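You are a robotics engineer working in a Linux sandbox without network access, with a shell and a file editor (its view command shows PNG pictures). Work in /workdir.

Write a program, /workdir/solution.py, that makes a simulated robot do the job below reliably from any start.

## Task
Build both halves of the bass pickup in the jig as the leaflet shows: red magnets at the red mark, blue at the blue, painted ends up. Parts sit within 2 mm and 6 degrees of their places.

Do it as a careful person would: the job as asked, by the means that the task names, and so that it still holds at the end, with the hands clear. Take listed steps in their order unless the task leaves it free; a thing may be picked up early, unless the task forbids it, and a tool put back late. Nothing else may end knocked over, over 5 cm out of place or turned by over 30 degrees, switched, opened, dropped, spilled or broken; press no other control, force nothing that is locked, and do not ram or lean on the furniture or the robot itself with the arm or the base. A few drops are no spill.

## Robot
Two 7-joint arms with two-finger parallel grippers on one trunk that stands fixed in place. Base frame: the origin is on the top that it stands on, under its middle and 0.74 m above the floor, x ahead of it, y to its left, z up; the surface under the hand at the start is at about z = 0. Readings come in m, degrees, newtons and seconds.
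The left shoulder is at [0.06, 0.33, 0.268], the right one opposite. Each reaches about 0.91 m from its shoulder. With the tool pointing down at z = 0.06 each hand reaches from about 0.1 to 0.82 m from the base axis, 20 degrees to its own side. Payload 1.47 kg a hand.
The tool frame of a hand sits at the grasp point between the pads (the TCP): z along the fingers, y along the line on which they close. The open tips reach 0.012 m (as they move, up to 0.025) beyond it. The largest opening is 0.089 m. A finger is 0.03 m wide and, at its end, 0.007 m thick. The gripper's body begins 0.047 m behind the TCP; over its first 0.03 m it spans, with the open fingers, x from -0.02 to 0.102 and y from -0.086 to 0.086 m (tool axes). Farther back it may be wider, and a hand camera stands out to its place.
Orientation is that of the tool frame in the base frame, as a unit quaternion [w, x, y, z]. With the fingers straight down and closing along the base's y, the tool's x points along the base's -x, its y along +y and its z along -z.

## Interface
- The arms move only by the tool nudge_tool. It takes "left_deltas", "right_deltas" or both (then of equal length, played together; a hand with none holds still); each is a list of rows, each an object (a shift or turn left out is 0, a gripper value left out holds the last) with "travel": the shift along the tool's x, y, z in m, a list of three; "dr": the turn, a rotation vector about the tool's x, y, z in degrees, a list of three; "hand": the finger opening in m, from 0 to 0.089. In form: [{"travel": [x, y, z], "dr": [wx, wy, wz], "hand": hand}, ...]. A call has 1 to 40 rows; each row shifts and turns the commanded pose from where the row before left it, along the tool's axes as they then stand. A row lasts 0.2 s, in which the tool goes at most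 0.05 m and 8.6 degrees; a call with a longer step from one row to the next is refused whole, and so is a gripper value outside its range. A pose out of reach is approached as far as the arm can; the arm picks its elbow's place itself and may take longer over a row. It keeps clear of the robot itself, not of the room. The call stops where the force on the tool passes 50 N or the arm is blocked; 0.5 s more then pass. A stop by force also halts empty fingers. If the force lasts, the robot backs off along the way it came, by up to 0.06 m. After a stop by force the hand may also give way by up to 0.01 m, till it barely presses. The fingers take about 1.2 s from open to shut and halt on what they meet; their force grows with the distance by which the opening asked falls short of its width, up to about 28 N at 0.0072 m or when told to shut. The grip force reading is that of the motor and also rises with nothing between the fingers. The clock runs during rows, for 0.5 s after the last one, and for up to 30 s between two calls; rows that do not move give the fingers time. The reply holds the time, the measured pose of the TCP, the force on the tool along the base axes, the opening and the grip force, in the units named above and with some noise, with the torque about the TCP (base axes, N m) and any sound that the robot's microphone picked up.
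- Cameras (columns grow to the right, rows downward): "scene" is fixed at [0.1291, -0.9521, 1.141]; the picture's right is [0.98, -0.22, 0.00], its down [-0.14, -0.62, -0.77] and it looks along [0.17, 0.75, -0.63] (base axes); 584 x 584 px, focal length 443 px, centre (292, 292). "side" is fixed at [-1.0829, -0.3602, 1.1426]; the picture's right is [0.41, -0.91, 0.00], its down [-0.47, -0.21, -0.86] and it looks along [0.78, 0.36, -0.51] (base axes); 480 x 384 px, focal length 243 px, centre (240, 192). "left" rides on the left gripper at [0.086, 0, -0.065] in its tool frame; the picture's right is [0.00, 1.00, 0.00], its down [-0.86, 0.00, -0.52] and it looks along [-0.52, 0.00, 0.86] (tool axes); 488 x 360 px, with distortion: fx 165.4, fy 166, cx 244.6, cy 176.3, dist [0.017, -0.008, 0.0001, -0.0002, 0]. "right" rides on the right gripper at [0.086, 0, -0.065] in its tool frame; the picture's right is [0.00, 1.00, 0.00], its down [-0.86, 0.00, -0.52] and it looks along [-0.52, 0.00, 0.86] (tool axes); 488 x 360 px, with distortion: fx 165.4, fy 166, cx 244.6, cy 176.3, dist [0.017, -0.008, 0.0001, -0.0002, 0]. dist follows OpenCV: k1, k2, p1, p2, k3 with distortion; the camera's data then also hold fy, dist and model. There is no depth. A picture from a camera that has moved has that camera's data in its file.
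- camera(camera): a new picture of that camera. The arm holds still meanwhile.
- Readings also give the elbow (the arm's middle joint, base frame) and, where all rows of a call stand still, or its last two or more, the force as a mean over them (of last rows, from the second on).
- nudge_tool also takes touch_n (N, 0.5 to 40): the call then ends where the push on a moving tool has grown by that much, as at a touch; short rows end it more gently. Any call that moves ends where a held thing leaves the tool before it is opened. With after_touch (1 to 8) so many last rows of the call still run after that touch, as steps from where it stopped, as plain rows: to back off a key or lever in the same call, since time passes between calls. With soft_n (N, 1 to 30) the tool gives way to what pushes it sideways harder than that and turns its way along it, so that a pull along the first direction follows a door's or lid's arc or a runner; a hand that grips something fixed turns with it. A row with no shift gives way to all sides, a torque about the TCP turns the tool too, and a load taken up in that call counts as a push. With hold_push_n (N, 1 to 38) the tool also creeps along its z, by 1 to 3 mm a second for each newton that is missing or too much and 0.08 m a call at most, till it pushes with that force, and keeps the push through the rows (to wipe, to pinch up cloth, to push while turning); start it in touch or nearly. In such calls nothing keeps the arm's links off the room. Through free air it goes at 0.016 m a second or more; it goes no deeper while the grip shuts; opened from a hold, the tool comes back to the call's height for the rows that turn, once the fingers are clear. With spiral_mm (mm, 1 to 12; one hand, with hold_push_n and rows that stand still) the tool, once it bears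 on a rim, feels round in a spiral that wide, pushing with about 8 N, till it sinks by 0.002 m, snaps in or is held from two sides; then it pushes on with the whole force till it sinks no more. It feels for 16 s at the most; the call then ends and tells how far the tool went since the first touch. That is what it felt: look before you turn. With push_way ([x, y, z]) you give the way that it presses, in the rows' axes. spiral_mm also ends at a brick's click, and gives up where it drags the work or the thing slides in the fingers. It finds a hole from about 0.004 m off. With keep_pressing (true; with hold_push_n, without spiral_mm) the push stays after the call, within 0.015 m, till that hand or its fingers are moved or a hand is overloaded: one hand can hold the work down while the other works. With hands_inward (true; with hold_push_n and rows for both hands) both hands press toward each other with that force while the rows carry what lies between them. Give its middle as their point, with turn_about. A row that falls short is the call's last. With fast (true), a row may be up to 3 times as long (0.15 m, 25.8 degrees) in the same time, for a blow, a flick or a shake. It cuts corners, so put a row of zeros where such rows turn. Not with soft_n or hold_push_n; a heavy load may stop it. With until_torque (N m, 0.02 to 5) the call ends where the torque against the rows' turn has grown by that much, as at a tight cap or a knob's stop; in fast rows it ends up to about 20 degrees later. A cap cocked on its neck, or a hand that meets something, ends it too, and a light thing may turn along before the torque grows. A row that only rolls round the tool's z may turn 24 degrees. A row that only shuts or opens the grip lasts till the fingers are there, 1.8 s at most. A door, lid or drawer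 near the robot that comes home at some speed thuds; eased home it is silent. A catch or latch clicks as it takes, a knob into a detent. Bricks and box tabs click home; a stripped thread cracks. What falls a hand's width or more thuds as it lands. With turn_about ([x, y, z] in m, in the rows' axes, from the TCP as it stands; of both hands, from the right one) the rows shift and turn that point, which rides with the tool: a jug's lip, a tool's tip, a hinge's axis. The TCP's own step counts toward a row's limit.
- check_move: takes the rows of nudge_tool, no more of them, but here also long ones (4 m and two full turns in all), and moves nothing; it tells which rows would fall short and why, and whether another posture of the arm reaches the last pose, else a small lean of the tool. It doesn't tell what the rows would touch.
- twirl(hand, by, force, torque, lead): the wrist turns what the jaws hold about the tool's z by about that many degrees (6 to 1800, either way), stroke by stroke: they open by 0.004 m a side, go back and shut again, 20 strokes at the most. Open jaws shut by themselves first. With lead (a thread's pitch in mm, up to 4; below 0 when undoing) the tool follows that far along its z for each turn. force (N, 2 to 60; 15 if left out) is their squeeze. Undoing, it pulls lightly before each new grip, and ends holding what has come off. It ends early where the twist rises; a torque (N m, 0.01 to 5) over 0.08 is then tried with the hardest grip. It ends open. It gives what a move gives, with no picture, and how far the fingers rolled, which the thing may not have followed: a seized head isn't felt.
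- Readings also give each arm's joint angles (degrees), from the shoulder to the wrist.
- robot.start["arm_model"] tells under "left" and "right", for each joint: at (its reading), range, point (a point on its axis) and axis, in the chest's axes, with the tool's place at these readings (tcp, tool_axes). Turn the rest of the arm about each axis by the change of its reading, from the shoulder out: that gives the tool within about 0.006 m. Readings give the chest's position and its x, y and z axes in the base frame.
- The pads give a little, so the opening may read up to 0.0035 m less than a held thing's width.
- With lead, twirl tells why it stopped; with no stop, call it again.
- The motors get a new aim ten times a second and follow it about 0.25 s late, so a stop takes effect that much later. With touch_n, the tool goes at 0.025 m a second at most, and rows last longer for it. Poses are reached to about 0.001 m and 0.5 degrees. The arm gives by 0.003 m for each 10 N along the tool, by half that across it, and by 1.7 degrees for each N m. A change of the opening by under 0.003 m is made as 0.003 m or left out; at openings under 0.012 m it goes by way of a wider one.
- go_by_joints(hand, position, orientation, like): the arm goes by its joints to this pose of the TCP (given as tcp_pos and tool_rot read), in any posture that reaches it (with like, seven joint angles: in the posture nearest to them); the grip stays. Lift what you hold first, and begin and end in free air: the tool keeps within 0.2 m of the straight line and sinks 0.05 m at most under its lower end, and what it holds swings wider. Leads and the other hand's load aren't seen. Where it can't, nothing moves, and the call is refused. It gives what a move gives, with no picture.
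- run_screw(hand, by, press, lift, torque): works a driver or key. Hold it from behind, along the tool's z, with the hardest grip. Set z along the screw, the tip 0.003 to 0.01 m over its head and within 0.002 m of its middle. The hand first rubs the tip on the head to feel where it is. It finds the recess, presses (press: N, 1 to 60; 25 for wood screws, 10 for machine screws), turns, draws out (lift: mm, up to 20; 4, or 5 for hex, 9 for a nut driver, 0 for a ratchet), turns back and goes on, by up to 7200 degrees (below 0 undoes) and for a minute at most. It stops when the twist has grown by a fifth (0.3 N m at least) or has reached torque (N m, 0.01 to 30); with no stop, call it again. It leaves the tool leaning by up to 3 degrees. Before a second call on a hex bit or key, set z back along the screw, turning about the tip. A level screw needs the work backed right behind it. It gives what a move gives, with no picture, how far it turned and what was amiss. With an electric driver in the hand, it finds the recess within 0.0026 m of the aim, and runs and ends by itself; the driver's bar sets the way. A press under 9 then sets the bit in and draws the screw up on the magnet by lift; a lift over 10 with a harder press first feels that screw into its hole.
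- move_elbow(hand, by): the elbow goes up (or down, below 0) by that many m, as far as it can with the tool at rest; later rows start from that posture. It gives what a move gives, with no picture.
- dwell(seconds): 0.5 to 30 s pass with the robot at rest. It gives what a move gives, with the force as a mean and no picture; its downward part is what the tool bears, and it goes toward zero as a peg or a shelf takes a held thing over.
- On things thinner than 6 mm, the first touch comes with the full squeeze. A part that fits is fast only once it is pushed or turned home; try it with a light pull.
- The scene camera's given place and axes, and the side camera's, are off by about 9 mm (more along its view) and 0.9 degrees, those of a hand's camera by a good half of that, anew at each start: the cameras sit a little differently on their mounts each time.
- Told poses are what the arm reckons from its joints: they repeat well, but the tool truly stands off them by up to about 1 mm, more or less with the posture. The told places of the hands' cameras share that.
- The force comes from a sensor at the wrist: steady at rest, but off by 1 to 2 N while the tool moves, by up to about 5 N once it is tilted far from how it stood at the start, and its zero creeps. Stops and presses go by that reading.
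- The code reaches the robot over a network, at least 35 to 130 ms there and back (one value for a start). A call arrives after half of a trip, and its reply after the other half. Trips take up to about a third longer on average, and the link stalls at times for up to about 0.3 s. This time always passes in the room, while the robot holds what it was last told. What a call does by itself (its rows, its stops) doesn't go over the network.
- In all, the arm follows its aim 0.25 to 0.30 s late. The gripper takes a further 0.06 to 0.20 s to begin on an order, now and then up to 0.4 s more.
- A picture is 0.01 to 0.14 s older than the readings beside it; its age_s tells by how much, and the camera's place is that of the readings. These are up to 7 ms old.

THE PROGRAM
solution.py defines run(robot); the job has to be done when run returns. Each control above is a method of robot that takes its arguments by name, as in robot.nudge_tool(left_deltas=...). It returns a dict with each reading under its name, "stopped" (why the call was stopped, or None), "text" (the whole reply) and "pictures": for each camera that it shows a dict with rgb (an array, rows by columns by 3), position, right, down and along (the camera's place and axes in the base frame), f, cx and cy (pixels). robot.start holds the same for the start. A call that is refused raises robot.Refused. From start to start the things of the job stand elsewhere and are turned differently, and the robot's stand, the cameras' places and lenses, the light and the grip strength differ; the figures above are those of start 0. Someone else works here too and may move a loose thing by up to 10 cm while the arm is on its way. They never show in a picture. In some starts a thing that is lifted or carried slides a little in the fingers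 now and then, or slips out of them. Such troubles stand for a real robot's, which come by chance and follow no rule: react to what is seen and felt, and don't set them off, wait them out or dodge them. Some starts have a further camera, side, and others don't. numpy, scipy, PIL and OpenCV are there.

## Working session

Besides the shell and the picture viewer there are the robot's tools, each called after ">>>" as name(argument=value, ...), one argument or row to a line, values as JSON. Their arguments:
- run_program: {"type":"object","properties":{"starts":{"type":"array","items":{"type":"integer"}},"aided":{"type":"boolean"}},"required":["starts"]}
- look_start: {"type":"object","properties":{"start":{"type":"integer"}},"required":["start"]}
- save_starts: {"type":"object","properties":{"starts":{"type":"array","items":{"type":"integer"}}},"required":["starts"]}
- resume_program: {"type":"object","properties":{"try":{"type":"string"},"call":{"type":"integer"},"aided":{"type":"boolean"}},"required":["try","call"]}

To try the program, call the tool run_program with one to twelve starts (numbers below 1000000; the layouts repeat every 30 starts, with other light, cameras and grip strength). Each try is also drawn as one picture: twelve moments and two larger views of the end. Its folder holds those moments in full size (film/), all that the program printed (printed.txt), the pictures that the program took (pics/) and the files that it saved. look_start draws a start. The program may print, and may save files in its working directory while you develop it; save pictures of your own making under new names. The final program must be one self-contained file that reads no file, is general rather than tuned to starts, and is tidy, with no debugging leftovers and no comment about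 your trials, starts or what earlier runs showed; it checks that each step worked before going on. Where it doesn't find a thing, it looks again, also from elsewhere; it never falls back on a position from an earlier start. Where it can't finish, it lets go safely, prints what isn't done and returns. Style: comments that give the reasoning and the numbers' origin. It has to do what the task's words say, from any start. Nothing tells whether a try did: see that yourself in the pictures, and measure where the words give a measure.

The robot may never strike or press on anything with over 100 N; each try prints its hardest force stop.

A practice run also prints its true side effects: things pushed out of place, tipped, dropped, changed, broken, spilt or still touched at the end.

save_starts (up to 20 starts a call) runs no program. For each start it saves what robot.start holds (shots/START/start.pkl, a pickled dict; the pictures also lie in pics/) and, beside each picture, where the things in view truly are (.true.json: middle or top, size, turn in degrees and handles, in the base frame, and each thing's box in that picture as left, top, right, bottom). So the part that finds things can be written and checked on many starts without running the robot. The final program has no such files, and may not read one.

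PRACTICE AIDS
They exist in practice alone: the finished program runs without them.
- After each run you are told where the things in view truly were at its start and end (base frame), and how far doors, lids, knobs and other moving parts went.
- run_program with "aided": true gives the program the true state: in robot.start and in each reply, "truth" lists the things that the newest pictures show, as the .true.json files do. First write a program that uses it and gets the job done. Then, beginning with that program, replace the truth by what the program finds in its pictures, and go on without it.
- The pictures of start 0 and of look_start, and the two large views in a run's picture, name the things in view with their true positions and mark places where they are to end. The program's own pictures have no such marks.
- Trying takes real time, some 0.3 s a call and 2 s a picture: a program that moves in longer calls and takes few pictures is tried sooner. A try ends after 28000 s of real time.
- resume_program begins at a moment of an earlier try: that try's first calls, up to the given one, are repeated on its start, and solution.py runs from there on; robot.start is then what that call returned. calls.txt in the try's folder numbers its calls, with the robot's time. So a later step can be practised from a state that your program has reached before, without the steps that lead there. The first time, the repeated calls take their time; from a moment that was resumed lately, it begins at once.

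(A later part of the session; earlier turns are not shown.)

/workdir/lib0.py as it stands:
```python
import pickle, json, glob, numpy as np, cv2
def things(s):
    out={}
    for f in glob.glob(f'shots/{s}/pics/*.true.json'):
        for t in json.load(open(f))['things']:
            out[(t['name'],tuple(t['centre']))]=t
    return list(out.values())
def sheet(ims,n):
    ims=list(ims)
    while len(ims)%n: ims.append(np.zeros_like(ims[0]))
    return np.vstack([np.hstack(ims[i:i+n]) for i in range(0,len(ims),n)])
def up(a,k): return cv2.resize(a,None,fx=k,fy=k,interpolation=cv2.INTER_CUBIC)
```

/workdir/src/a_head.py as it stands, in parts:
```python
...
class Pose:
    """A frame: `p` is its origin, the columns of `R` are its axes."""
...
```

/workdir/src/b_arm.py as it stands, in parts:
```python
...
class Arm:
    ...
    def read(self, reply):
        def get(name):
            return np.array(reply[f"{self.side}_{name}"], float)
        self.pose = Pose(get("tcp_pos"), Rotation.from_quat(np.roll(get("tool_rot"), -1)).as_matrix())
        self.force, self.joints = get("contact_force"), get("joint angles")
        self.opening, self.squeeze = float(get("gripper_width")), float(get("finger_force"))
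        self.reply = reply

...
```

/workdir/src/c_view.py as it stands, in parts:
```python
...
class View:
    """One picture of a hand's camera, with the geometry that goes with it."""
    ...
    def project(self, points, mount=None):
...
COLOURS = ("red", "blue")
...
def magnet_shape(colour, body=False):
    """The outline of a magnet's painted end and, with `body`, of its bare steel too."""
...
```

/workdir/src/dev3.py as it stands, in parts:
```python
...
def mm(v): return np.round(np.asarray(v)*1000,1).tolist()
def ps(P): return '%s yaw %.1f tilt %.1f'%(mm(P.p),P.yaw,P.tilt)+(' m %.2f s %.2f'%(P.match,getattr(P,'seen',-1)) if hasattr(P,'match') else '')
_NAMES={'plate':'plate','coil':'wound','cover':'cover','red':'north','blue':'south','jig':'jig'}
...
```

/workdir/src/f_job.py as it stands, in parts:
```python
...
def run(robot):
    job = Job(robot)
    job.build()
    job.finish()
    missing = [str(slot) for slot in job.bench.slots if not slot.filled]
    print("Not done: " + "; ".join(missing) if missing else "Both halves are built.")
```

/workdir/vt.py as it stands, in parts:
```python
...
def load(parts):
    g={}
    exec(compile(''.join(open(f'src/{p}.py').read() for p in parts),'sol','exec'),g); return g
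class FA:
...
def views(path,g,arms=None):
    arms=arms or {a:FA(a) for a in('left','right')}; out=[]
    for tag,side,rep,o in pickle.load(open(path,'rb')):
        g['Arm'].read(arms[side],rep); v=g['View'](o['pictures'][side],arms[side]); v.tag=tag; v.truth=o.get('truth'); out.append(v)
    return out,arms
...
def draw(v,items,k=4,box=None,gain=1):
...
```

```bash
cd /workdir; grep -v "done\|loose" runs/016_start19/dbg.txt | cut -c1-170 | sed -n 1,130p | grep -v "look #.*sweep"
```

```text
    REPOSE right
  look #8 calibrate t 42
  look #9 calibrate t 46
  look #10 calibrate t 50
  cal right [7.4, -1.2, 6.1] [ 0.36 -0.33 -0.33] [273.8, -42.7, 18.0] yaw 93.0 tilt 0.0 m 0.96 s 1.00
  look #11 calibrate t 61
  look #12 calibrate t 65
  look #13 calibrate t 70
  cal left [-5.8, 0.6, 8.8] [-0.92  0.12  0.14] [273.4, -41.9, 18.0] yaw 92.6 tilt 0.0 m 1.00 s 1.00
PLAN a plate at the red mark  left plate cost 0.6 drawback 0.0 [258.4, 139.6, 17.4] yaw -92.3 tilt 0.0 real 163
  look #14 take t 82
    part [258.6, 140.5, 18.2] yaw -92.2 tilt 0.0 m 0.98 s 1.00 TRUE d [-0.4, 0.5, 0.2] yaw -92.0 tilt 0
    feel False short [0.7, 0.2, 0.6] p [258.8, 141.2, 38.8] f [-0.2, 0.3, 0.1] w 37.9
    grip p [258.6, 141.3, 38.8] f [-0.9, 0.1, 0.5] w 26.0 25.9
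    held [-0.7, 0.0, 20.5] yaw 180.0 tilt 0.0
  look #15 seat t 91
    load [-1.7, -0.1, 21.3] yaw -179.6 tilt 0.1 m 0.98 TRUE d [-0.8, -0.7, -0.1] yaw -87.0 tilt 0
    jig [273.4, -41.5, 17.9] yaw 92.6 tilt 0.1 m 1.00 s 0.75
    settle miss [-0.9, -0.4, -0.6] 0.16
    feel True short [0.1, 1.1, -2.2] p [253.1, -81.9, 43.4] f [0.2, 0.2, 0.3] w 26.0
    grip p [252.4, -81.6, 43.4] f [0.2, 0.4, -0.3] w 32.9 0.1
  look #16 seat t 102
    jig [273.3, -41.6, 18.0] yaw 92.6 tilt 0.1 m 1.00 s 0.85
    seated a plate at the red mark True off [-0.1, 0.1, -0.6] yaw 0.1 tilt 0.9 m 1.00 s 1.00 TRUE d [-1.0, 0.3, -0.5] yaw -87.0 tilt 0
PLAN a plate at the blue mark  left plate cost 0.3 drawback 0.0 [258.5, 229.8, 17.9] yaw -87.2 tilt 0.0 real 253
  look #17 take t 105
    part [258.2, 230.3, 18.0] yaw -87.2 tilt 0.0 m 1.00 s 1.00 TRUE d [-0.8, 0.3, 0.0] yaw -87.0 tilt 0
    feel False short [0.4, -0.0, 0.2] p [258.2, 230.7, 38.9] f [-0.2, 0.5, 0.0] w 37.9
    grip p [258.5, 230.6, 39.0] f [1.4, 0.4, 0.1] w 26.0 25.5
    held [-0.3, 0.0, 20.9] yaw 180.0 tilt 0.0
  look #18 seat t 114
    load [-0.4, -0.1, 21.0] yaw -179.5 tilt 0.3 m 0.98 TRUE d [-0.7, 0.2, -0.3] yaw -87.0 tilt 0
    jig [272.9, -41.2, 18.1] yaw 92.6 tilt 0.0 m 1.00 s 0.25
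    settle miss [0.1, 0.1, 0.0] 0.10
    feel True short [-0.1, 0.4, -1.3] p [293.3, 0.0, 43.2] f [-0.1, 0.3, 0.5] w 26.0
    grip p [293.3, 0.0, 43.2] f [0.0, 0.2, 0.3] w 32.9 0.1
  look #19 seat t 122
    jig [273.2, -41.6, 18.1] yaw 92.5 tilt 0.0 m 1.00 s 0.79
    seated a plate at the blue mark True off [-0.1, -0.4, -0.5] yaw -0.2 tilt 1.0 m 1.00 s 1.00 TRUE d [-0.2, 0.2, -0.4] yaw -87.0 tilt 0
PLAN a coil at the red mark  left coil cost 0.1 drawback 0.0 [329.3, 107.3, 23.7] yaw -118.9 tilt 0.0 real 319
  look #20 take t 125
    part [328.8, 108.1, 23.8] yaw -118.8 tilt 0.0 m 1.00 s 1.00 TRUE d [-1.2, 0.1, -0.2] yaw -118.0 tilt 0
    feel False short [0.1, -0.6, 0.2] p [328.3, 108.5, 38.7] f [0.2, 0.3, 0.0] w 37.9
    grip p [328.3, 108.5, 38.7] f [0.1, 0.3, 0.3] w 26.0 26.1
    held [-0.1, 0.0, 14.9] yaw 180.0 tilt 0.0
  look #21 seat t 134
    load [0.2, -0.0, 14.7] yaw -179.7 tilt 0.1 m 0.94 TRUE d [-0.8, -0.1, 0.3] yaw -87.0 tilt 0
    jig [273.5, -41.7, 17.9] yaw 92.6 tilt 0.1 m 1.00 s 0.78
    settle miss [0.0, -0.1, 0.4] -0.12
    feel False short [-0.2, 0.7, -1.1] p [253.8, -83.2, 50.5] f [0.7, 0.5, 1.3] w 26.0
    grip p [253.3, -83.1, 49.3] f [0.5, 0.8, -0.2] w 32.9 0.1
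  look #22 seat t 140
    jig [273.6, -41.7, 18.0] yaw 92.6 tilt 0.1 m 1.00 s 0.85
    coil red [-0.5, -0.4, 0.0] 0.18 m 0.99 s 1.00
    seated a coil at the red mark True off [0.2, 0.0, 0.3] yaw 0.1 tilt 1.1 m 0.98 s 1.00 TRUE d [-0.2, 0.2, 0.4] yaw -87.0 tilt 0
PLAN a coil at the blue mark  left coil cost 0.2 drawback 0.0 [315.1, 287.0, 21.8] yaw -98.1 tilt 12.0 real 383
  look #23 take t 144
    part [314.3, 287.6, 21.9] yaw -98.9 tilt 11.7 m 1.00 s 1.00 TRUE d [-0.6, -0.0, 0.0] yaw 81.0 tilt 12
    feel False short [0.1, -0.7, -0.2] p [313.4, 290.9, 36.8] f [-0.1, 0.6, -0.1] w 37.6
    grip p [313.4, 290.8, 36.8] f [-0.1, 0.5, 0.0] w 26.0 26.3
    held [-0.1, 0.0, 15.3] yaw 180.0 tilt 0.0
  look #24 seat t 154
    load [0.2, -0.1, 15.3] yaw -179.5 tilt 0.2 m 0.94 TRUE d [-0.6, 0.5, -0.1] yaw 93.0 tilt 1
    jig [272.9, -41.5, 18.1] yaw 92.6 tilt 0.1 m 1.00 s 0.36
    settle miss [0.0, -1.2, -0.4] 0.05
    feel True short [0.3, 0.8, -3.6] p [293.0, -0.9, 52.7] f [1.5, 0.7, -0.8] w 26.0
    grip p [292.4, -0.7, 52.9] f [0.2, 0.4, 0.0] w 32.9 0.0
  look #25 seat t 163
    jig [272.8, -41.2, 18.0] yaw 92.5 tilt 0.1 m 1.00 s 0.81
    coil blue [-0.5, 0.1, 0.0] 0.22 m 0.95 s 1.00
    seated a coil at the blue mark True off [-0.0, 0.0, -0.0] yaw 0.0 tilt 0.3 m 0.95 s 1.00 TRUE d [-1.0, 0.3, -0.1] yaw 93.0 tilt 0
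PLAN a red magnet at the red mark  left red cost 0.7 drawback 0.0 [281.8, -235.3, 32.0] yaw -30.0 tilt 0.0 real 460
  look #26 take t 173
    part [283.5, -233.9, 32.0] yaw -30.0 tilt 0.0 m 0.92 s 1.00 TRUE d [-0.5, 0.1, -0.0] yaw -90.0 tilt 0
    feel False short [-0.7, 0.5, -0.4] p [293.4, -239.0, 48.5] f [0.0, 0.0, 0.2] w 17.5
    grip p [293.5, -239.0, 48.4] f [0.0, 0.1, 0.2] w 7.9 25.7
    held [11.2, 0.0, 16.5] yaw 180.0 tilt 0.0
  look #27 seat t 189
    load [9.5, 0.7, 18.1] yaw 180.0 tilt 0.0 m 0.47 TRUE d [0.1, -1.7, -1.9] yaw -148.0 tilt 0
    jig [273.6, -41.8, 18.1] yaw 92.5 tilt 0.1 m 0.87 s 0.76
    coil red [-0.5, -0.3, 0.0] 0.22 m 0.97 s 0.86
    settle miss [-0.2, -0.2, 0.3] 0.01
    feel True short [-0.4, 0.4, -4.1] p [254.4, -110.8, 72.0] f [0.1, 0.0, 0.9] w 7.9
  look #28 seat t 196
    load [9.5, 0.8, 18.1] yaw 180.0 tilt 0.0 m 0.90 TRUE d [0.7, -1.2, -1.8] yaw -148.0 tilt 0
    jig [273.7, -42.2, 18.3] yaw 92.5 tilt 0.1 m 0.86 s 0.78
    coil red [-0.6, -0.4, 0.0] 0.22 m 0.99 s 0.85
    settle miss [0.0, 0.1, 0.1] -0.01
    feel True short [-0.2, 0.2, -3.2] p [254.4, -111.0, 71.9] f [0.5, -0.3, 0.7] w 7.9
    SPIRAL None p [253.4, -110.5, 61.5] f [2.1, -8.2, 8.6] w 7.9 ['the left tool went since the first touch: [-0.0014, 0.0018, 0.0007]']
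    grip p [253.8, -110.4, 61.9] f [-0.1, 0.6, 1.4] w 14.9 0.2
  look #29 seat t 222
    jig [273.5, -41.8, 18.2] yaw 92.5 tilt 0.1 m 0.92 s 0.69
    coil red [0.2, 0.3, 0.0] 0.15 m 0.88 s 1.00
    seated a red magnet at the red mark True off [0.0, -0.0, -0.0] yaw 0.0 tilt 0.0 m 1.00 s 1.00 TRUE d [-0.2, 0.6, 0.3] yaw -144.0 tilt 0
PLAN a red magnet at the red mark  left red cost 0.9 drawback 0.0 [281.8, -203.5, 32.0] yaw -90.0 tilt 0.0 real 646
  look #30 take t 224
    part [283.3, -201.5, 32.0] yaw -90.0 tilt 0.0 m 1.00 s 1.00 TRUE d [-0.7, 0.5, -0.0] yaw -90.0 tilt 0
    feel True short [7.1, 0.0, 4.3] p [283.3, -204.9, 43.8] f [0.1, 0.4, 0.7] w 17.5
    grip p [283.3, -204.9, 43.7] f [0.2, 0.4, 0.4] w 7.9 26.1
    held [3.2, 0.0, 11.9] yaw 180.0 tilt 0.0
  look #31 seat t 232
    load [3.2, 1.0, 11.8] yaw 180.0 tilt 0.0 m 0.00 TRUE d [0.1, 1.1, -0.1] yaw -88.0 tilt 0
    jig [274.1, -40.5, 22.1] yaw 92.2 tilt 0.4 m 0.80 s 0.89
    coil red [1.2, 1.2, 0.0] 0.19 m 0.90 s 0.56
    settle miss [0.6, 0.3, 0.0] -0.37
    feel True short [6.1, -2.3, -4.7] p [252.3, -89.3, 67.8] f [0.1, -0.1, 1.0] w 7.9
    grip p [252.3, -89.3, 67.7] f [0.2, 0.0, 0.3] w 14.9 0.1
  look #32 seat t 243
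    jig [273.7, -42.1, 18.2] yaw 92.5 tilt 0.2 m 0.86 s 0.80
    coil red [0.4, 0.4, 0.0] 0.28 m 0.85 s 1.00
    seated a red magnet at the red mark False off [0.0, 0.0, 0.0] yaw 0.0 tilt 0.0 m 0.00 s 1.00 TRUE d [-1.7, 4.4, -10.7] yaw -75.0 tilt 54
  !! seat a red magnet at the red mark does not seem to sit right
  look #41 audit t 277
```

```bash
cd /workdir; cat > vt2.py <<'E'
from vt import *
import sys,time
G=load(['a_head','b_arm','c_view','d_find','e_plan','f_job']); globals().update(G)
def ps(P): return '%s yaw %.1f tilt %.1f'%((P.p*1000).round(1).tolist(),P.yaw,P.tilt)+(' m %.2f s %.2f'%(P.match,getattr(P,'seen',-1)) if hasattr(P,'match') else '')
def logviews(run):
    out=[]
    for i,(tag,side,rep,o) in enumerate(pickle.load(open(f'runs/{run}/log.pkl','rb'))):
        a=FA(side); st=o['state']; a.mount=st['mount']; a.eye=st['eye']; Arm.read(a,rep)
        v=View(o['pictures'][side],a); v.tag=tag; v.truth=o.get('truth'); v.st=st; v.i=i; v.run=run
        v.jig=st['jig'] and Pose(*st['jig']); v.kind=st['load'] and st['load'][0]; v.held=st['load'] and Pose(*st['load'][1:])
        v.coils={k:Pose(*c) for k,c in st['coils'].items()}
        out.append(v)
    return out
def crop(v,point,r=30,k=6,items=(),gain=1):
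    u=v.project(np.array(point)).round().astype(int); u=np.clip(u,r,[488-r,360-r])
    im=draw(v,items,k,(u[0]-r,u[1]-r,u[0]+r,u[1]+r),gain)
    cv2.putText(im,'%s#%d'%(v.run[3:],v.i),(3,14),0,.45,(0,255,255),1); return im
E
python3 - <<'E'
from vt2 import *
ims=[]
for run in('016_start19','016_start21','016_start10'):
    V=logviews(run)
    S=[v for v in V if v.tag=='seat' and v.kind in COLOURS][:4]
    for v in S:
        P=v.tool@v.held
        ims.append(crop(v,P([0,0,-.012]),26,7,[(P,magnet_shape(v.kind))],1.3))
cv2.imwrite('v/a.png',sheet(ims,4))
E
```

```text
(no output)
```

View /workdir/v/a.png

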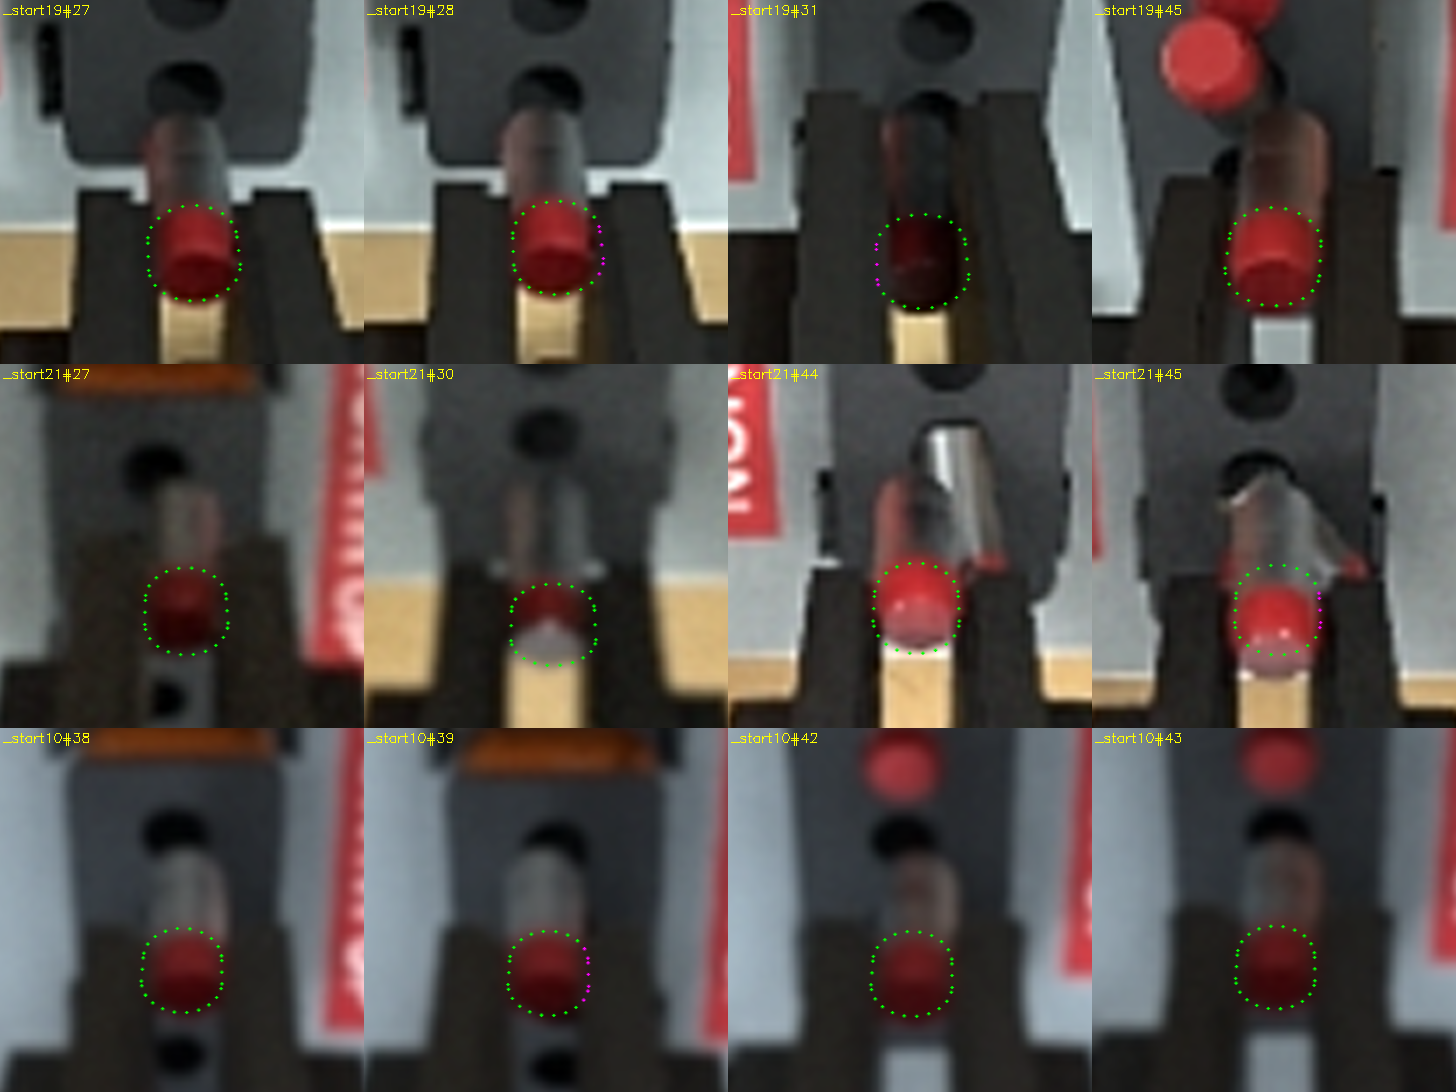

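```bash
cd /workdir; for s in 21 10; do echo == $s; grep -v "done\|loose\|look #.*sweep\|  jig\|grip p" runs/016_start$s/dbg.txt | awk '/PLAN a red/{f=1} f' | cut -c1-150 | head -64; done
```

```text
== 21
PLAN a red magnet at the red mark  right red cost 2.4 drawback 0.0 [316.1, -507.3, 20.0] yaw 0.0 tilt 0.0 real 540
  look #26 take t 200
    part [314.9, -507.8, 20.0] yaw 0.0 tilt 0.0 m 0.50 s 1.00 TRUE d [-1.1, -0.8, -0.0] yaw 101.0 tilt 0
    feel False short [0.7, 0.8, 1.1] p [324.7, -507.0, 35.0] f [0.2, 0.2, 0.2] w 17.5
    held [9.7, 0.0, 15.0] yaw 180.0 tilt 0.0
  look #27 seat t 217
    load [9.7, -1.1, 15.2] yaw -180.0 tilt 0.0 m 0.84 TRUE d [-1.1, -1.4, -0.0] yaw 94.0 tilt 0
    coil red [-0.2, -0.6, 0.0] -0.73 m 0.93 s 0.35
    settle miss [-0.3, -1.0, -0.1] 0.10
    feel False short [1.4, 0.9, 0.8] p [215.0, -167.7, 65.0] f [0.3, 0.1, -0.2] w 8.0
  look #28 seat t 227
    coil red [-0.2, 0.3, 0.0] -0.21 m 0.77 s 1.00
    seated a red magnet at the red mark True off [0.2, 0.2, -0.0] yaw 0.0 tilt 0.0 m 1.00 s 1.00 TRUE d [-0.2, -0.6, 0.2] yaw 110.0 tilt 0
PLAN a red magnet at the red mark  right red cost 4.3 drawback 3.0 [233.5, -401.2, 32.0] yaw 135.0 tilt 0.0 real 630
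  look #29 take t 234
    part [233.9, -401.6, 32.0] yaw 135.0 tilt 0.0 m 1.00 s 1.00 TRUE d [-0.1, 0.4, -0.0] yaw -90.0 tilt 0
    feel False short [-1.4, -0.1, 2.2] p [227.8, -395.4, 48.1] f [-0.2, -0.4, 0.1] w 17.5
    held [11.9, 0.0, 13.9] yaw 180.0 tilt 12.0
  look #30 seat t 244
    load [10.6, -1.2, 16.1] yaw 180.0 tilt 12.0 m 0.00 TRUE d [-1.3, 1.0, -1.6] yaw -51.0 tilt 0
    coil red [0.5, 0.9, 0.0] 0.12 m 0.71 s 0.82
    settle miss [0.1, 0.4, 0.9] -0.09
    feel True short [-0.9, -1.2, 0.6] p [213.9, -167.9, 72.6] f [-0.3, -0.1, 0.7] w 7.5
  look #31 seat t 254
    coil red [-0.2, 0.5, 0.0] -0.50 m 0.81 s 1.00
    seated a red magnet at the red mark False off [0.0, 0.0, 0.0] yaw 0.0 tilt 0.0 m 0.00 s 1.00 TRUE d [4.3, -1.3, -10.8] yaw -60.0 tilt 51
  !! seat a red magnet at the red mark does not seem to sit right
  look #40 audit t 312
    coil red [0.1, 0.3, 0.0] -0.37 m 0.97 s 1.00
    seated a coil at the red mark True off [0.2, 0.0, -0.3] yaw 0.0 tilt 0.4 m 0.97 s 1.00 TRUE d [0.0, 0.2, -0.1] yaw -6.0 tilt 0
    seated a red magnet at the red mark True off [0.1, 0.3, 0.0] yaw 0.0 tilt 0.0 m 0.77 s 1.00 TRUE d [0.2, 0.6, 0.2] yaw 110.0 tilt 0
    seated a red magnet at the red mark False off [-0.5, -0.0, -0.0] yaw -0.0 tilt 0.0 m 0.12 s 1.00 TRUE d [3.4, -1.0, -10.8] yaw -60.0 tilt 51
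  look #41 audit t 319
    seated a red magnet at the red mark False off [0.0, 0.0, 0.0] yaw 0.0 tilt 0.0 m 0.00 s 1.00 TRUE d [4.2, -1.1, -11.0] yaw -60.0 tilt 51
  look #42 audit t 325
    coil blue [-0.3, -0.3, 0.0] 0.18 m 0.96 s 1.00
    seated a coil at the blue mark True off [-0.0, 0.0, 0.0] yaw -0.0 tilt 0.3 m 0.96 s 1.00 TRUE d [0.0, 0.0, -0.0] yaw -6.0 tilt 0
PLAN a red magnet at the red mark  left red cost 9.4 drawback 0.0 [201.4, -376.1, 20.0] yaw 165.0 tilt 0.0 real 819
  look #43 take t 337
    part [201.0, -375.8, 20.0] yaw 165.0 tilt 0.0 m 1.00 s 1.00 TRUE d [-1.0, 0.2, -0.0] yaw 103.0 tilt 0
    feel False short [-2.9, -1.0, -0.3] p [188.3, -371.3, 36.4] f [-0.1, -0.2, 0.1] w 18.0
    held [13.5, 0.0, 16.3] yaw 180.0 tilt 0.0
  look #44 seat t 347
    load [13.5, 0.2, 17.0] yaw 180.0 tilt 0.0 m 0.96 TRUE d [-0.8, -0.2, -0.4] yaw 111.0 tilt 1
    coil red [-0.5, -0.3, 0.0] 0.05 m 0.85 s 0.81
    settle miss [2.1, 1.4, -2.1] -0.15
    feel True short [2.0, 1.7, -15.8] p [206.1, -167.6, 73.5] f [0.5, -0.1, 1.0] w 7.5
  look #45 seat t 353
    load [12.8, -0.0, 15.0] yaw 180.0 tilt 0.0 m 0.96 TRUE d [-2.8, 0.4, -2.1] yaw 99.0 tilt 7
    coil red [-0.6, 0.4, 0.0] -0.04 m 0.96 s 0.78
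    settle miss [-0.1, -0.1, -1.4] 0.10
    feel True short [2.9, 2.5, -12.4] p [204.7, -165.9, 74.2] f [1.5, -0.6, 1.5] w 7.5
    SPIRAL stopped in row 1 (left hand): it sank and bears again, or is held from two sides; the commanded pose is now the measured one p [203.1, -161
  look #46 seat t 366
    load [9.5, 0.2, 17.6] yaw -180.0 tilt 0.0 m 0.76 TRUE d [-8.1, 1.2, -5.6] yaw 97.0 tilt 27
    coil red [-0.5, -0.4, 0.0] -0.05 m 0.96 s 0.83
    settle miss [-0.1, -0.5, 0.0] 0.26
    feel False short [0.4, 0.7, -0.5] p [208.7, -167.4, 68.6] f [0.2, 0.2, 1.1] w 7.5
  look #47 seat t 376
    coil red [-0.4, -0.4, 0.0] 0.09 m 0.77 s 1.00
    seated a red magnet at the red mark True off [-0.4, -1.4, 0.0] yaw 0.0 tilt 0.0 m 1.00 s 1.00 TRUE d [11.1, -3.4, 0.0] yaw 109.0 tilt 0
PLAN a red magnet at the red mark ASIDE right red cost 2.3 drawback 0.0 [342.6, -477.5, 4.0] yaw 175.9 tilt 90.0 real 1009
  look #48 take t 394
  !! sight_part a red part is not where it was
== 10
PLAN a red magnet at the red mark  right red cost 0.4 drawback 0.0 [335.1, -299.0, 32.0] yaw 150.0 tilt 0.0 real 621
  look #37 take t 250
    part [335.3, -297.6, 32.0] yaw 150.0 tilt 0.0 m 1.00 s 1.00 TRUE d [-0.7, 0.4, -0.0] yaw -90.0 tilt 0
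    feel False short [-0.3, 1.0, -1.6] p [325.5, -293.1, 49.7] f [0.5, -0.8, -0.1] w 17.7
    held [10.7, 0.0, 17.7] yaw 180.0 tilt 0.0
  look #38 seat t 259
    load [10.5, 0.9, 17.5] yaw 180.0 tilt 0.0 m 1.00 TRUE d [-1.1, -0.1, -0.6] yaw -122.0 tilt 2
    coil red [-0.0, 0.5, 0.0] -0.14 m 0.73 s 0.40
    settle miss [0.6, 0.1, 0.4] 0.30
    feel True short [-0.2, 0.5, -7.1] p [319.5, -84.2, 74.1] f [0.3, -0.7, 0.2] w 8.2
  look #39 seat t 265
    load [10.4, 1.1, 17.4] yaw 180.0 tilt 0.0 m 0.95 TRUE d [-1.5, -0.1, 0.8] yaw -123.0 tilt 2
    coil red [0.2, 0.4, 0.0] 0.62 m 0.84 s 0.35
    settle miss [-0.7, 0.1, 0.4] 0.02
    feel False short [-0.3, 0.7, -0.3] p [318.7, -83.6, 68.6] f [0.4, -0.8, -0.1] w 8.2
  look #40 seat t 275
    coil red [0.6, -0.3, 0.0] 0.17 m 0.84 s 1.00
    seated a red magnet at the red mark True off [0.3, 0.3, -0.0] yaw 0.0 tilt 0.0 m 1.00 s 1.00 TRUE d [-1.0, -0.3, 1.0] yaw -122.0 tilt 0
PLAN a red magnet at the red mark  right red cost 0.7 drawback 0.0 [283.4, -203.0, 32.0] yaw 120.0 tilt 0.0 real 687
  look #41 take t 278
    part [283.4, -201.8, 32.0] yaw 120.0 tilt 0.0 m 0.96 s 1.00 TRUE d [-0.6, 0.2, -0.0] yaw -90.0 tilt 0
    feel False short [0.0, 0.7, -0.4] p [277.6, -193.1, 48.5] f [0.5, -0.9, -0.1] w 17.7
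    held [10.4, 0.0, 16.5] yaw 180.0 tilt 0.0
  look #42 seat t 286
    load [8.0, 0.1, 18.2] yaw 180.0 tilt 0.0 m 0.96 TRUE d [-2.1, 1.9, -2.3] yaw -92.0 tilt 1
    coil red [0.4, -0.3, 0.0] 0.13 m 0.93 s 0.41
    settle miss [0.3, -0.2, -0.4] -0.19
    feel True short [-0.0, 0.9, -3.4] p [314.1, -75.6, 72.3] f [0.4, -0.9, 0.5] w 8.2
  look #43 seat t 293
    load [9.2, 0.8, 16.7] yaw 180.0 tilt 0.0 m 0.95 TRUE d [-1.4, 0.8, 0.1] yaw -91.0 tilt 1
    coil red [0.5, -0.3, 0.0] 0.19 m 0.93 s 0.38
    settle miss [-0.3, 0.8, 0.3] 0.35
    feel False short [-0.3, 1.0, -0.2] p [313.5, -74.3, 67.4] f [0.4, -1.0, 0.0] w 8.2
  look #44 seat t 303
    coil red [-0.0, -0.3, 0.0] -0.03 m 0.79 s 1.00
    seated a red magnet at the red mark True off [-0.1, 0.4, -0.0] yaw 0.0 tilt 0.0 m 0.88 s 1.00 TRUE d [-0.1, 0.7, 0.9] yaw -84.0 tilt 0
PLAN a red magnet at the red mark  right red cost 0.7 drawback 0.0 [283.4, -235.3, 32.0] yaw 120.0 tilt 0.0 real 748
  look #45 take t 306
    part [283.0, -233.7, 32.0] yaw 120.0 tilt 0.0 m 0.96 s 1.00 TRUE d [0.0, 0.3, -0.0] yaw -90.0 tilt 0
    feel False short [-0.5, 1.1, -0.4] p [276.6, -224.7, 48.5] f [0.7, -1.0, 0.1] w 17.7
    held [11.0, 0.0, 16.5] yaw 180.0 tilt 0.0
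  look #46 seat t 315
    load [6.6, 0.2, 21.5] yaw 180.0 tilt 0.0 m 1.00 TRUE d [-2.5, 3.8, -4.3] yaw -92.0 tilt 1
    coil red [-0.0, -0.3, 0.0] 0.14 m 0.94 s 0.52
    settle miss [-0.0, 0.1, 0.4] 0.11
    feel False short [-0.1, 0.8, 0.1] p [309.5, -66.1, 72.8] f [0.3, -1.0, 1.0] w 8.2
  look #47 seat t 323
    coil red [0.1, -0.3, 0.0] 0.14 m 0.71 s 1.00
    seated a red magnet at the red mark False off [0.0, 0.0, 0.0] yaw -0.0 tilt 0.0 m 0.00 s 1.00 TRUE d [1.6, -5.7, -9.2] yaw -152.0 tilt 90
  !! seat a red magnet at the red mark does not seem to sit right
  look #56 audit t 370
    coil red [-0.2, -0.2, 0.0] -0.07 m 0.79 s 1.00
    seated a coil at the red mark True off [-0.9, -0.0, -0.0] yaw 0.1 tilt 2.1 m 0.75 s 1.00 TRUE d [-0.1, -1.0, -0.3] yaw -62.0 tilt 0
    seated a red magnet at the red mark True off [0.3, 0.2, -0.0] yaw -0.0 tilt 0.0 m 1.00 s 1.00 TRUE d [-0.2, -0.2, -0.3] yaw -122.0 tilt 0
    seated a red magnet at the red mark True off [-0.2, 0.1, -0.0] yaw 0.0 tilt 0.0 m 1.00 s 1.00 TRUE d [0.5, -0.1, -0.3] yaw -84.0 tilt 0
    seated a red magnet at the red mark False off [0.0, 0.0, 0.0] yaw 0.0 tilt 0.0 m 0.00 s 1.00 TRUE d [-5.2, 10.8, -0.3] yaw -84.0 tilt 0
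  look #57 audit t 376
    seated a red magnet at the red mark False off [0.0, 0.0, 0.0] yaw 0.0 tilt 0.0 m 0.00 s 1.00 TRUE d [2.1, -5.2, -9.9] yaw -152.0 tilt 90
  look #58 audit t 383
    coil blue [0.1, 0.2, 0.0] -0.11 m 0.94 s 1.00
    seated a coil at the blue mark True off [0.0, -0.0, -0.2] yaw 0.1 tilt 0.5 m 0.94 s 1.00 TRUE d [0.5, -0.5, 0.0] yaw -62.0 tilt 0
PLAN a red magnet at the red mark ASIDE left red cost 0.3 drawback 0.0 [305.7, -57.6, 40.0] yaw -61.3 tilt 90.0 real 893
  look #59 take t 390
    part [306.5, -58.8, 40.0] yaw -60.3 tilt 90.0 m 0.69 s 1.00 TRUE d [0.3, -0.6, -0.0] yaw -152.0 tilt 90
```

```bash
cd /workdir; ls; wc -l src/*; cat mk.sh; cat src/a_head.py src/b_arm.py
```

```text
__pycache__
base.py
ex1.py
ex2.py
ex3.py
ex4.py
ex5.py
ex6.py
ex7.py
fit1.py
fit2.pkl
fit2.py
kin_test.py
lib0.py
mk.sh
pics
runs
shots
solution.py
src
start0
t1.py
t2.py
t3.py
t4.py
t5.py
v
vt.py
vt2.py
   99 src/a_head.py
  243 src/b_arm.py
  276 src/c_view.py
  304 src/d_find.py
   14 src/dev.py
   48 src/dev2.py
   61 src/dev3.py
  217 src/e_plan.py
  369 src/f_job.py
 1631 total
#!/bin/bash
# mk.sh [dev]
cd /workdir; cat src/{a_head,b_arm,c_view,d_find,e_plan,f_job}.py > solution.py
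[ "$1" = dev ] && cat src/dev3.py >> solution.py
python3 -m py_compile solution.py && wc -l solution.py
import copy
import itertools

import cv2
import numpy as np
from scipy import ndimage
from scipy.optimize import least_squares
from scipy.spatial.transform import Rotation

MM = 0.001
UP = np.array([0.0, 0.0, 1.0])


class Setback(Exception):
    """A step did not work; whoever catches this looks again and tries anew."""


# --------------------------------------------------------------------------- geometry

def turn(vector):
    """Rotation matrix of a rotation vector (radians)."""
    return cv2.Rodrigues(np.asarray(vector, float))[0]


def turn_vector(matrix):
    return Rotation.from_matrix(matrix).as_rotvec()


def about_z(degrees):
    return turn([0, 0, np.radians(degrees)])


def about_y(degrees):
    return turn([0, np.radians(degrees), 0])


def pointing_down(yaw):
    """Tool axes with the fingers down. At yaw 0 the hand's camera is on the robot's side."""
    return about_z(yaw) @ np.diag([-1.0, 1.0, -1.0])


def heading(vector):
    return np.degrees(np.arctan2(vector[1], vector[0]))


def wrap(degrees, period=360):
    return (degrees + period / 2) % period - period / 2


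def unit(vector):
    return np.asarray(vector, float) / max(np.linalg.norm(vector), 1e-12)


class Pose:
    """A frame: `p` is its origin, the columns of `R` are its axes."""

    def __init__(self, p, R=np.eye(3)):
        self.p, self.R = np.array(p, float), np.array(R, float)

    def __call__(self, points):
        return np.asarray(points) @ self.R.T + self.p

    def __matmul__(self, other):
        return Pose(self(other.p), self.R @ other.R)

    def inv(self):
        return Pose(-self.R.T @ self.p, self.R.T)

    def shifted(self, by):
        return Pose(self.p + by, self.R)

    def raised(self, by):
        return self.shifted(UP * by)

    def backed(self, by):
        """Drawn back along its own z, as a hand draws back from what it points at."""
        return self.shifted(-self.R[:, 2] * by)

    def spun(self, degrees):
        return Pose(self.p, self.R @ about_z(degrees))

    def levelled(self):
        return Pose(self.p, about_z(self.yaw))

    def at_height(self, z):
        return self.raised(z - self.p[2])

    def varied(self, change):
        """Shifted by change[:3] and turned by change[3:], along and about its own axes."""
        return self @ Pose(change[:3], turn(change[3:]))

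    @property
    def yaw(self):
        return heading(self.R[:, 0])

    @property
    def tilt(self):
        return np.degrees(np.arccos(np.clip(abs(self.R[2, 2]), 0, 1)))


# --------------------------------------------------------------------------- the arms

OPEN = 0.089
TRAVEL_Z = 0.09     # a held magnet hangs 36 mm below the TCP and the work stands 40 mm high
NEAREST = 0.24      # closer to its own column than this, an arm folds up to its elbow's limit


def tip_reach(opening):
    """How far the finger tips stand beyond the TCP. The fingers swing on 55 mm links, which
    stand straight at an opening of 17 mm: 12 mm when wide open, 25 mm at the most."""
    return 0.0253 - 0.055 + np.sqrt(0.055 ** 2 - ((opening - 0.017) / 2) ** 2)


class Linkage:
    """Kinematics from the robot's own arm model; used to choose postures and ways round."""

    def __init__(self, model, chest):
        self.at, self.limits = np.array(model["at"]), np.array(model["range"])
        self.points = chest(model["point"])
        self.axes = np.array([unit(a) for a in model["axis"]]) @ chest.R.T
        self.tool = chest @ Pose(model["tcp"], np.transpose(model["tool_axes"]))

    def forward(self, joints):
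        """The tool's pose, the Jacobian and the joints' places."""
        link, points, axes = Pose([0, 0, 0]), [], []
        for point, axis, angle in zip(self.points, self.axes, np.radians(joints - self.at)):
            points.append(link(point))
            axes.append(link.R @ axis)
            R = turn(axis * angle)
            link = link @ Pose(point - R @ point, R)
        tool, points, axes = link @ self.tool, np.array(points), np.array(axes)
        return tool, np.vstack([np.cross(axes, tool.p - points).T, axes.T]), points

    def solve(self, pose, joints, free_roll=False):
        """Joint angles near `joints` that reach the pose, or None."""
        limits = self.limits.copy()
        if free_roll:
            limits[6] = -1000, 1000
        weight = np.array([1, 1, 1, 0.2, 0.2, 0.2])     # a radian counts as the hand's length
        for _ in range(60):
            tool, jacobian, _ = self.forward(joints)
            error = np.r_[pose.p - tool.p, turn_vector(pose.R @ tool.R.T)] * weight
            if np.linalg.norm(error) < 0.5 * MM:
                return joints
            jacobian = jacobian * weight[:, None]
            for _ in range(2):      # the second pass leaves out joints that are at a limit
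                step = np.degrees(jacobian.T @ np.linalg.solve(
                    jacobian @ jacobian.T + 1e-4 * np.eye(6), error))
                jacobian = jacobian * ~(((joints <= limits[:, 0]) & (step < 0))
                                        | ((joints >= limits[:, 1]) & (step > 0)))
            joints = np.clip(joints + step * min(1, 20 / max(abs(step).max(), 1e-9)), *limits.T)
        return None

    def slack(self, joints):
        """Degrees to the nearest joint limit."""
        return np.minimum(joints - self.limits[:, 0], self.limits[:, 1] - joints).min()

    def postures(self, poses, now):
        """Elbow-up postures at the first pose from which the others follow, best first."""
        rng, found = np.random.default_rng(0), []
        for seed in [now, *rng.uniform(*self.limits.T, (60, 7))]:
            chain = [self.solve(poses[0], seed)]
            for pose in poses[1:]:
                if chain[-1] is not None:
                    chain.append(self.solve(pose, chain[-1]))
            if chain[-1] is not None and min(self.forward(q)[2][3, 2] for q in chain) > 0.36:
                slack = min(self.slack(q) for q in chain)
                found.append((min(slack, 25) - 0.04 * abs(chain[0] - now).sum(), chain[0]))
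        distinct = []
        for _, joints in sorted(found, key=lambda entry: -entry[0]):
            if all(abs(joints - other).max() > 30 for other in distinct):
                distinct.append(joints)
        return distinct


def rows_through(start, poses, step, degrees):
    """Rows for nudge_tool that lead through the poses, none longer than step and degrees."""
    rows, before = [], np.zeros(3)
    for pose in poses:
        shift, spin = pose.p - start.p, turn_vector(start.R.T @ pose.R)
        if before.any() and unit(shift) @ unit(before) < 0.5:
            rows.append({})     # the arm lags by a row and would cut the corner
        before = shift
        count = int(np.ceil(max(np.linalg.norm(shift) / step,
                                np.degrees(np.linalg.norm(spin)) / degrees, 1e-9)))
        for i in range(count):
            axes = start.R @ turn(spin * i / count)
            rows.append({"travel": (axes.T @ shift / count).tolist(),
                         "dr": np.degrees(spin / count).tolist()})
        start = pose
    return rows


class Arm:
    def __init__(self, robot, side):
        start = robot.start
        self.robot, self.side = robot, side
        chest = Pose(start["chest position"], np.transpose(start["chest axes"]))
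        self.linkage = Linkage(start["arm_model"][side], chest)
        self.column = self.linkage.points[0, :2]
        self.outward = np.sign(self.column[1])
        self.read(start)
        self.aim = self.pose        # rows count from the commanded pose, not the measured one
        self.eye = self.pose.inv()(start["pictures"][side]["position"])
        self.mount = np.zeros(6)    # how the camera sits off its told place, in its own axes
        self.calibrated = False

    def read(self, reply):
        def get(name):
            return np.array(reply[f"{self.side}_{name}"], float)
        self.pose = Pose(get("tcp_pos"), Rotation.from_quat(np.roll(get("tool_rot"), -1)).as_matrix())
        self.force, self.joints = get("contact_force"), get("joint angles")
        self.opening, self.squeeze = float(get("gripper_width")), float(get("finger_force"))
        self.reply = reply

    def look(self):
        return View(self.robot.camera(camera=self.side)["pictures"][self.side], self)

    def send(self, rows, **options):
        """Play some rows. Returns why they were stopped early, if they were."""
        self.read(self.robot.nudge_tool(**{f"{self.side}_deltas": rows}, **options))
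        stopped = self.reply["stopped"] or ""
        if "out of reach" in self.reply["text"] or "left the tool" in stopped or (stopped and not options):
            self.aim = self.pose
            raise Setback(f"the {self.side} arm was stopped: {stopped.split(';')[0] or 'out of reach'}")
        return stopped

    def move(self, *poses, step=0.04, hand=None):
        """Straight lines through free air."""
        rows = rows_through(self.aim, poses, step, 8.4)
        if hand is not None:
            rows[0]["hand"] = float(hand)
        for first in range(0, len(rows), 40):
            self.send(rows[first:first + 40])
        self.aim = poses[-1]

    def settle(self, goal):
        """Come down onto a pose to within 0.2 mm. The joints stick by up to half a millimetre,
        but alike each time that the tool comes the same way, so the aim can allow for it."""
        for _ in range(3):
            aim = Pose(goal.p + self.aim.p - self.pose.p, goal.R @ self.pose.R.T @ self.aim.R)
            self.move(aim.raised(4 * MM), aim, step=4 * MM)
            miss = goal.inv() @ self.pose
            if np.hypot(*miss.p[:2]) < 0.2 * MM and abs(miss.yaw) < 0.3:
                return

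    def feel(self, pose, newtons, step=2 * MM, slow=1.0):
        """Go straight toward a pose until something pushes back. A stop acts a row late, so
        the last stretch (`slow`), where a touch is due, goes in short steps."""
        start = self.aim
        way = unit(pose.p - start.p)
        near = pose.shifted(-way * slow) if np.linalg.norm(pose.p - start.p) > slow else start
        rows = rows_through(start, [near], 5 * MM, 4) if near is not start else []
        touched = self.send(rows + rows_through(near, [pose], step, 4), touch_n=newtons)
        # After a touch the commanded pose stays on the line, as far along as the tool got.
        self.aim = Pose(start.p + way * ((self.pose.p - start.p) @ way), pose.R) if touched else pose
        return bool(touched)

    def spiral(self, newtons, millimetres):
        """Bear down on a rim and feel round for the hole."""
        self.send([{}], hold_push_n=newtons, spiral_mm=millimetres)
        self.aim = self.pose

    def grip(self, opening):
        self.send([{"hand": float(opening)}])

    def reaches(self, poses):
        rows = rows_through(self.aim, poses, 0.3, 60)
        return "every row is in reach" in self.robot.check_move(**{f"{self.side}_deltas": rows})["text"]

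    def ways_to(self, goal):
        """The ways over the work to a pose, for either sense of turning the wrist."""
        start = self.aim
        near = np.linalg.norm(goal.p[:2] - start.p[:2]) < 0.03
        spin = wrap(heading(goal.R[:, 1]) - heading(start.R[:, 1]))
        ways = []
        for twist in (spin, spin - np.copysign(360, spin)):
            if near and abs(twist) < 20:
                ways.append([goal])
                continue
            a, b = (pose.at_height(max(start.p[2], goal.p[2], TRAVEL_Z)) for pose in (start, goal))
            lean = turn_vector(a.R.T @ about_z(-twist) @ b.R)
            count = int(np.ceil(max(np.linalg.norm(b.p - a.p) / 0.078, abs(twist) / 33, 1)))
            way = [a] if a.p[2] > start.p[2] else []
            for t in np.arange(1, count + 1) / count:
                p = a.p + (b.p - a.p) * t
                if t < 1:
                    if abs(twist) > 40 and abs(p[1]) < 0.45:
                        # The camera swings 0.1 m out, and the leaflet stands behind the work.
                        p[0] = min(p[0], 0.34)
                    radial = p[:2] - self.column
                    p[:2] = self.column + unit(radial) * max(np.linalg.norm(radial), NEAREST)
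                way.append(Pose(p, about_z(twist * t) @ a.R @ turn(lean * t)))
            ways.append(way + ([goal] if b.p[2] > goal.p[2] else []))
        return ways

    def roll_after(self, way):
        """The last joint's angle at the end of a way, as far as the model foresees it."""
        joints = self.joints
        for pose in way:
            joints = self.linkage.solve(pose, joints, free_roll=True)
            if joints is None:
                return None
        return joints[6]

    def plain_way(self, goal, then=()):
        """A way to the goal from which the poses `then` are in reach too, or None."""
        ways = [(self.roll_after([*way, *then]), way) for way in self.ways_to(goal)]
        ways = [(abs(roll), way) for roll, way in ways if roll is not None and abs(roll) < 215]
        for _, way in sorted(ways, key=lambda entry: entry[0]):
            if self.reaches([*way, *then]):
                return way
        return None

    def go(self, goal, then=(), hand=None):
        """Travel to a pose, changing the arm's posture on the way if that is needed."""
        way = self.plain_way(goal, then) or self.repose(goal, then)
        self.move(*way, hand=hand)

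    def repose(self, goal, then):
        """Change posture high up, at a safe distance from the column and from the leaflet."""
        radial = goal.p[:2] - self.column
        spot = self.column + unit(radial) * np.clip(np.linalg.norm(radial), 0.2, 0.55)
        high = Pose([min(spot[0], 0.27), spot[1], 0.22], goal.R)
        postures = self.linkage.postures([high, goal, *then], self.joints)
        if postures:
            self.move(self.aim.at_height(max(self.aim.p[2], 0.2)))
            if self.aim.p[0] > 0.3:
                self.move(self.aim.shifted([0.3 - self.aim.p[0], 0, 0]))
        for joints in postures[:3]:
            try:
                self.read(self.robot.go_by_joints(
                    hand=self.side, position=high.p.tolist(), like=joints.tolist(),
                    orientation=np.roll(Rotation.from_matrix(high.R).as_quat(), 1).tolist()))
            except self.robot.Refused:
                continue
            self.aim = self.pose
            way = self.plain_way(goal, then)
            if way:
                return way
        raise Setback(f"the {self.side} arm cannot reach {goal.p.round(3)}")
```

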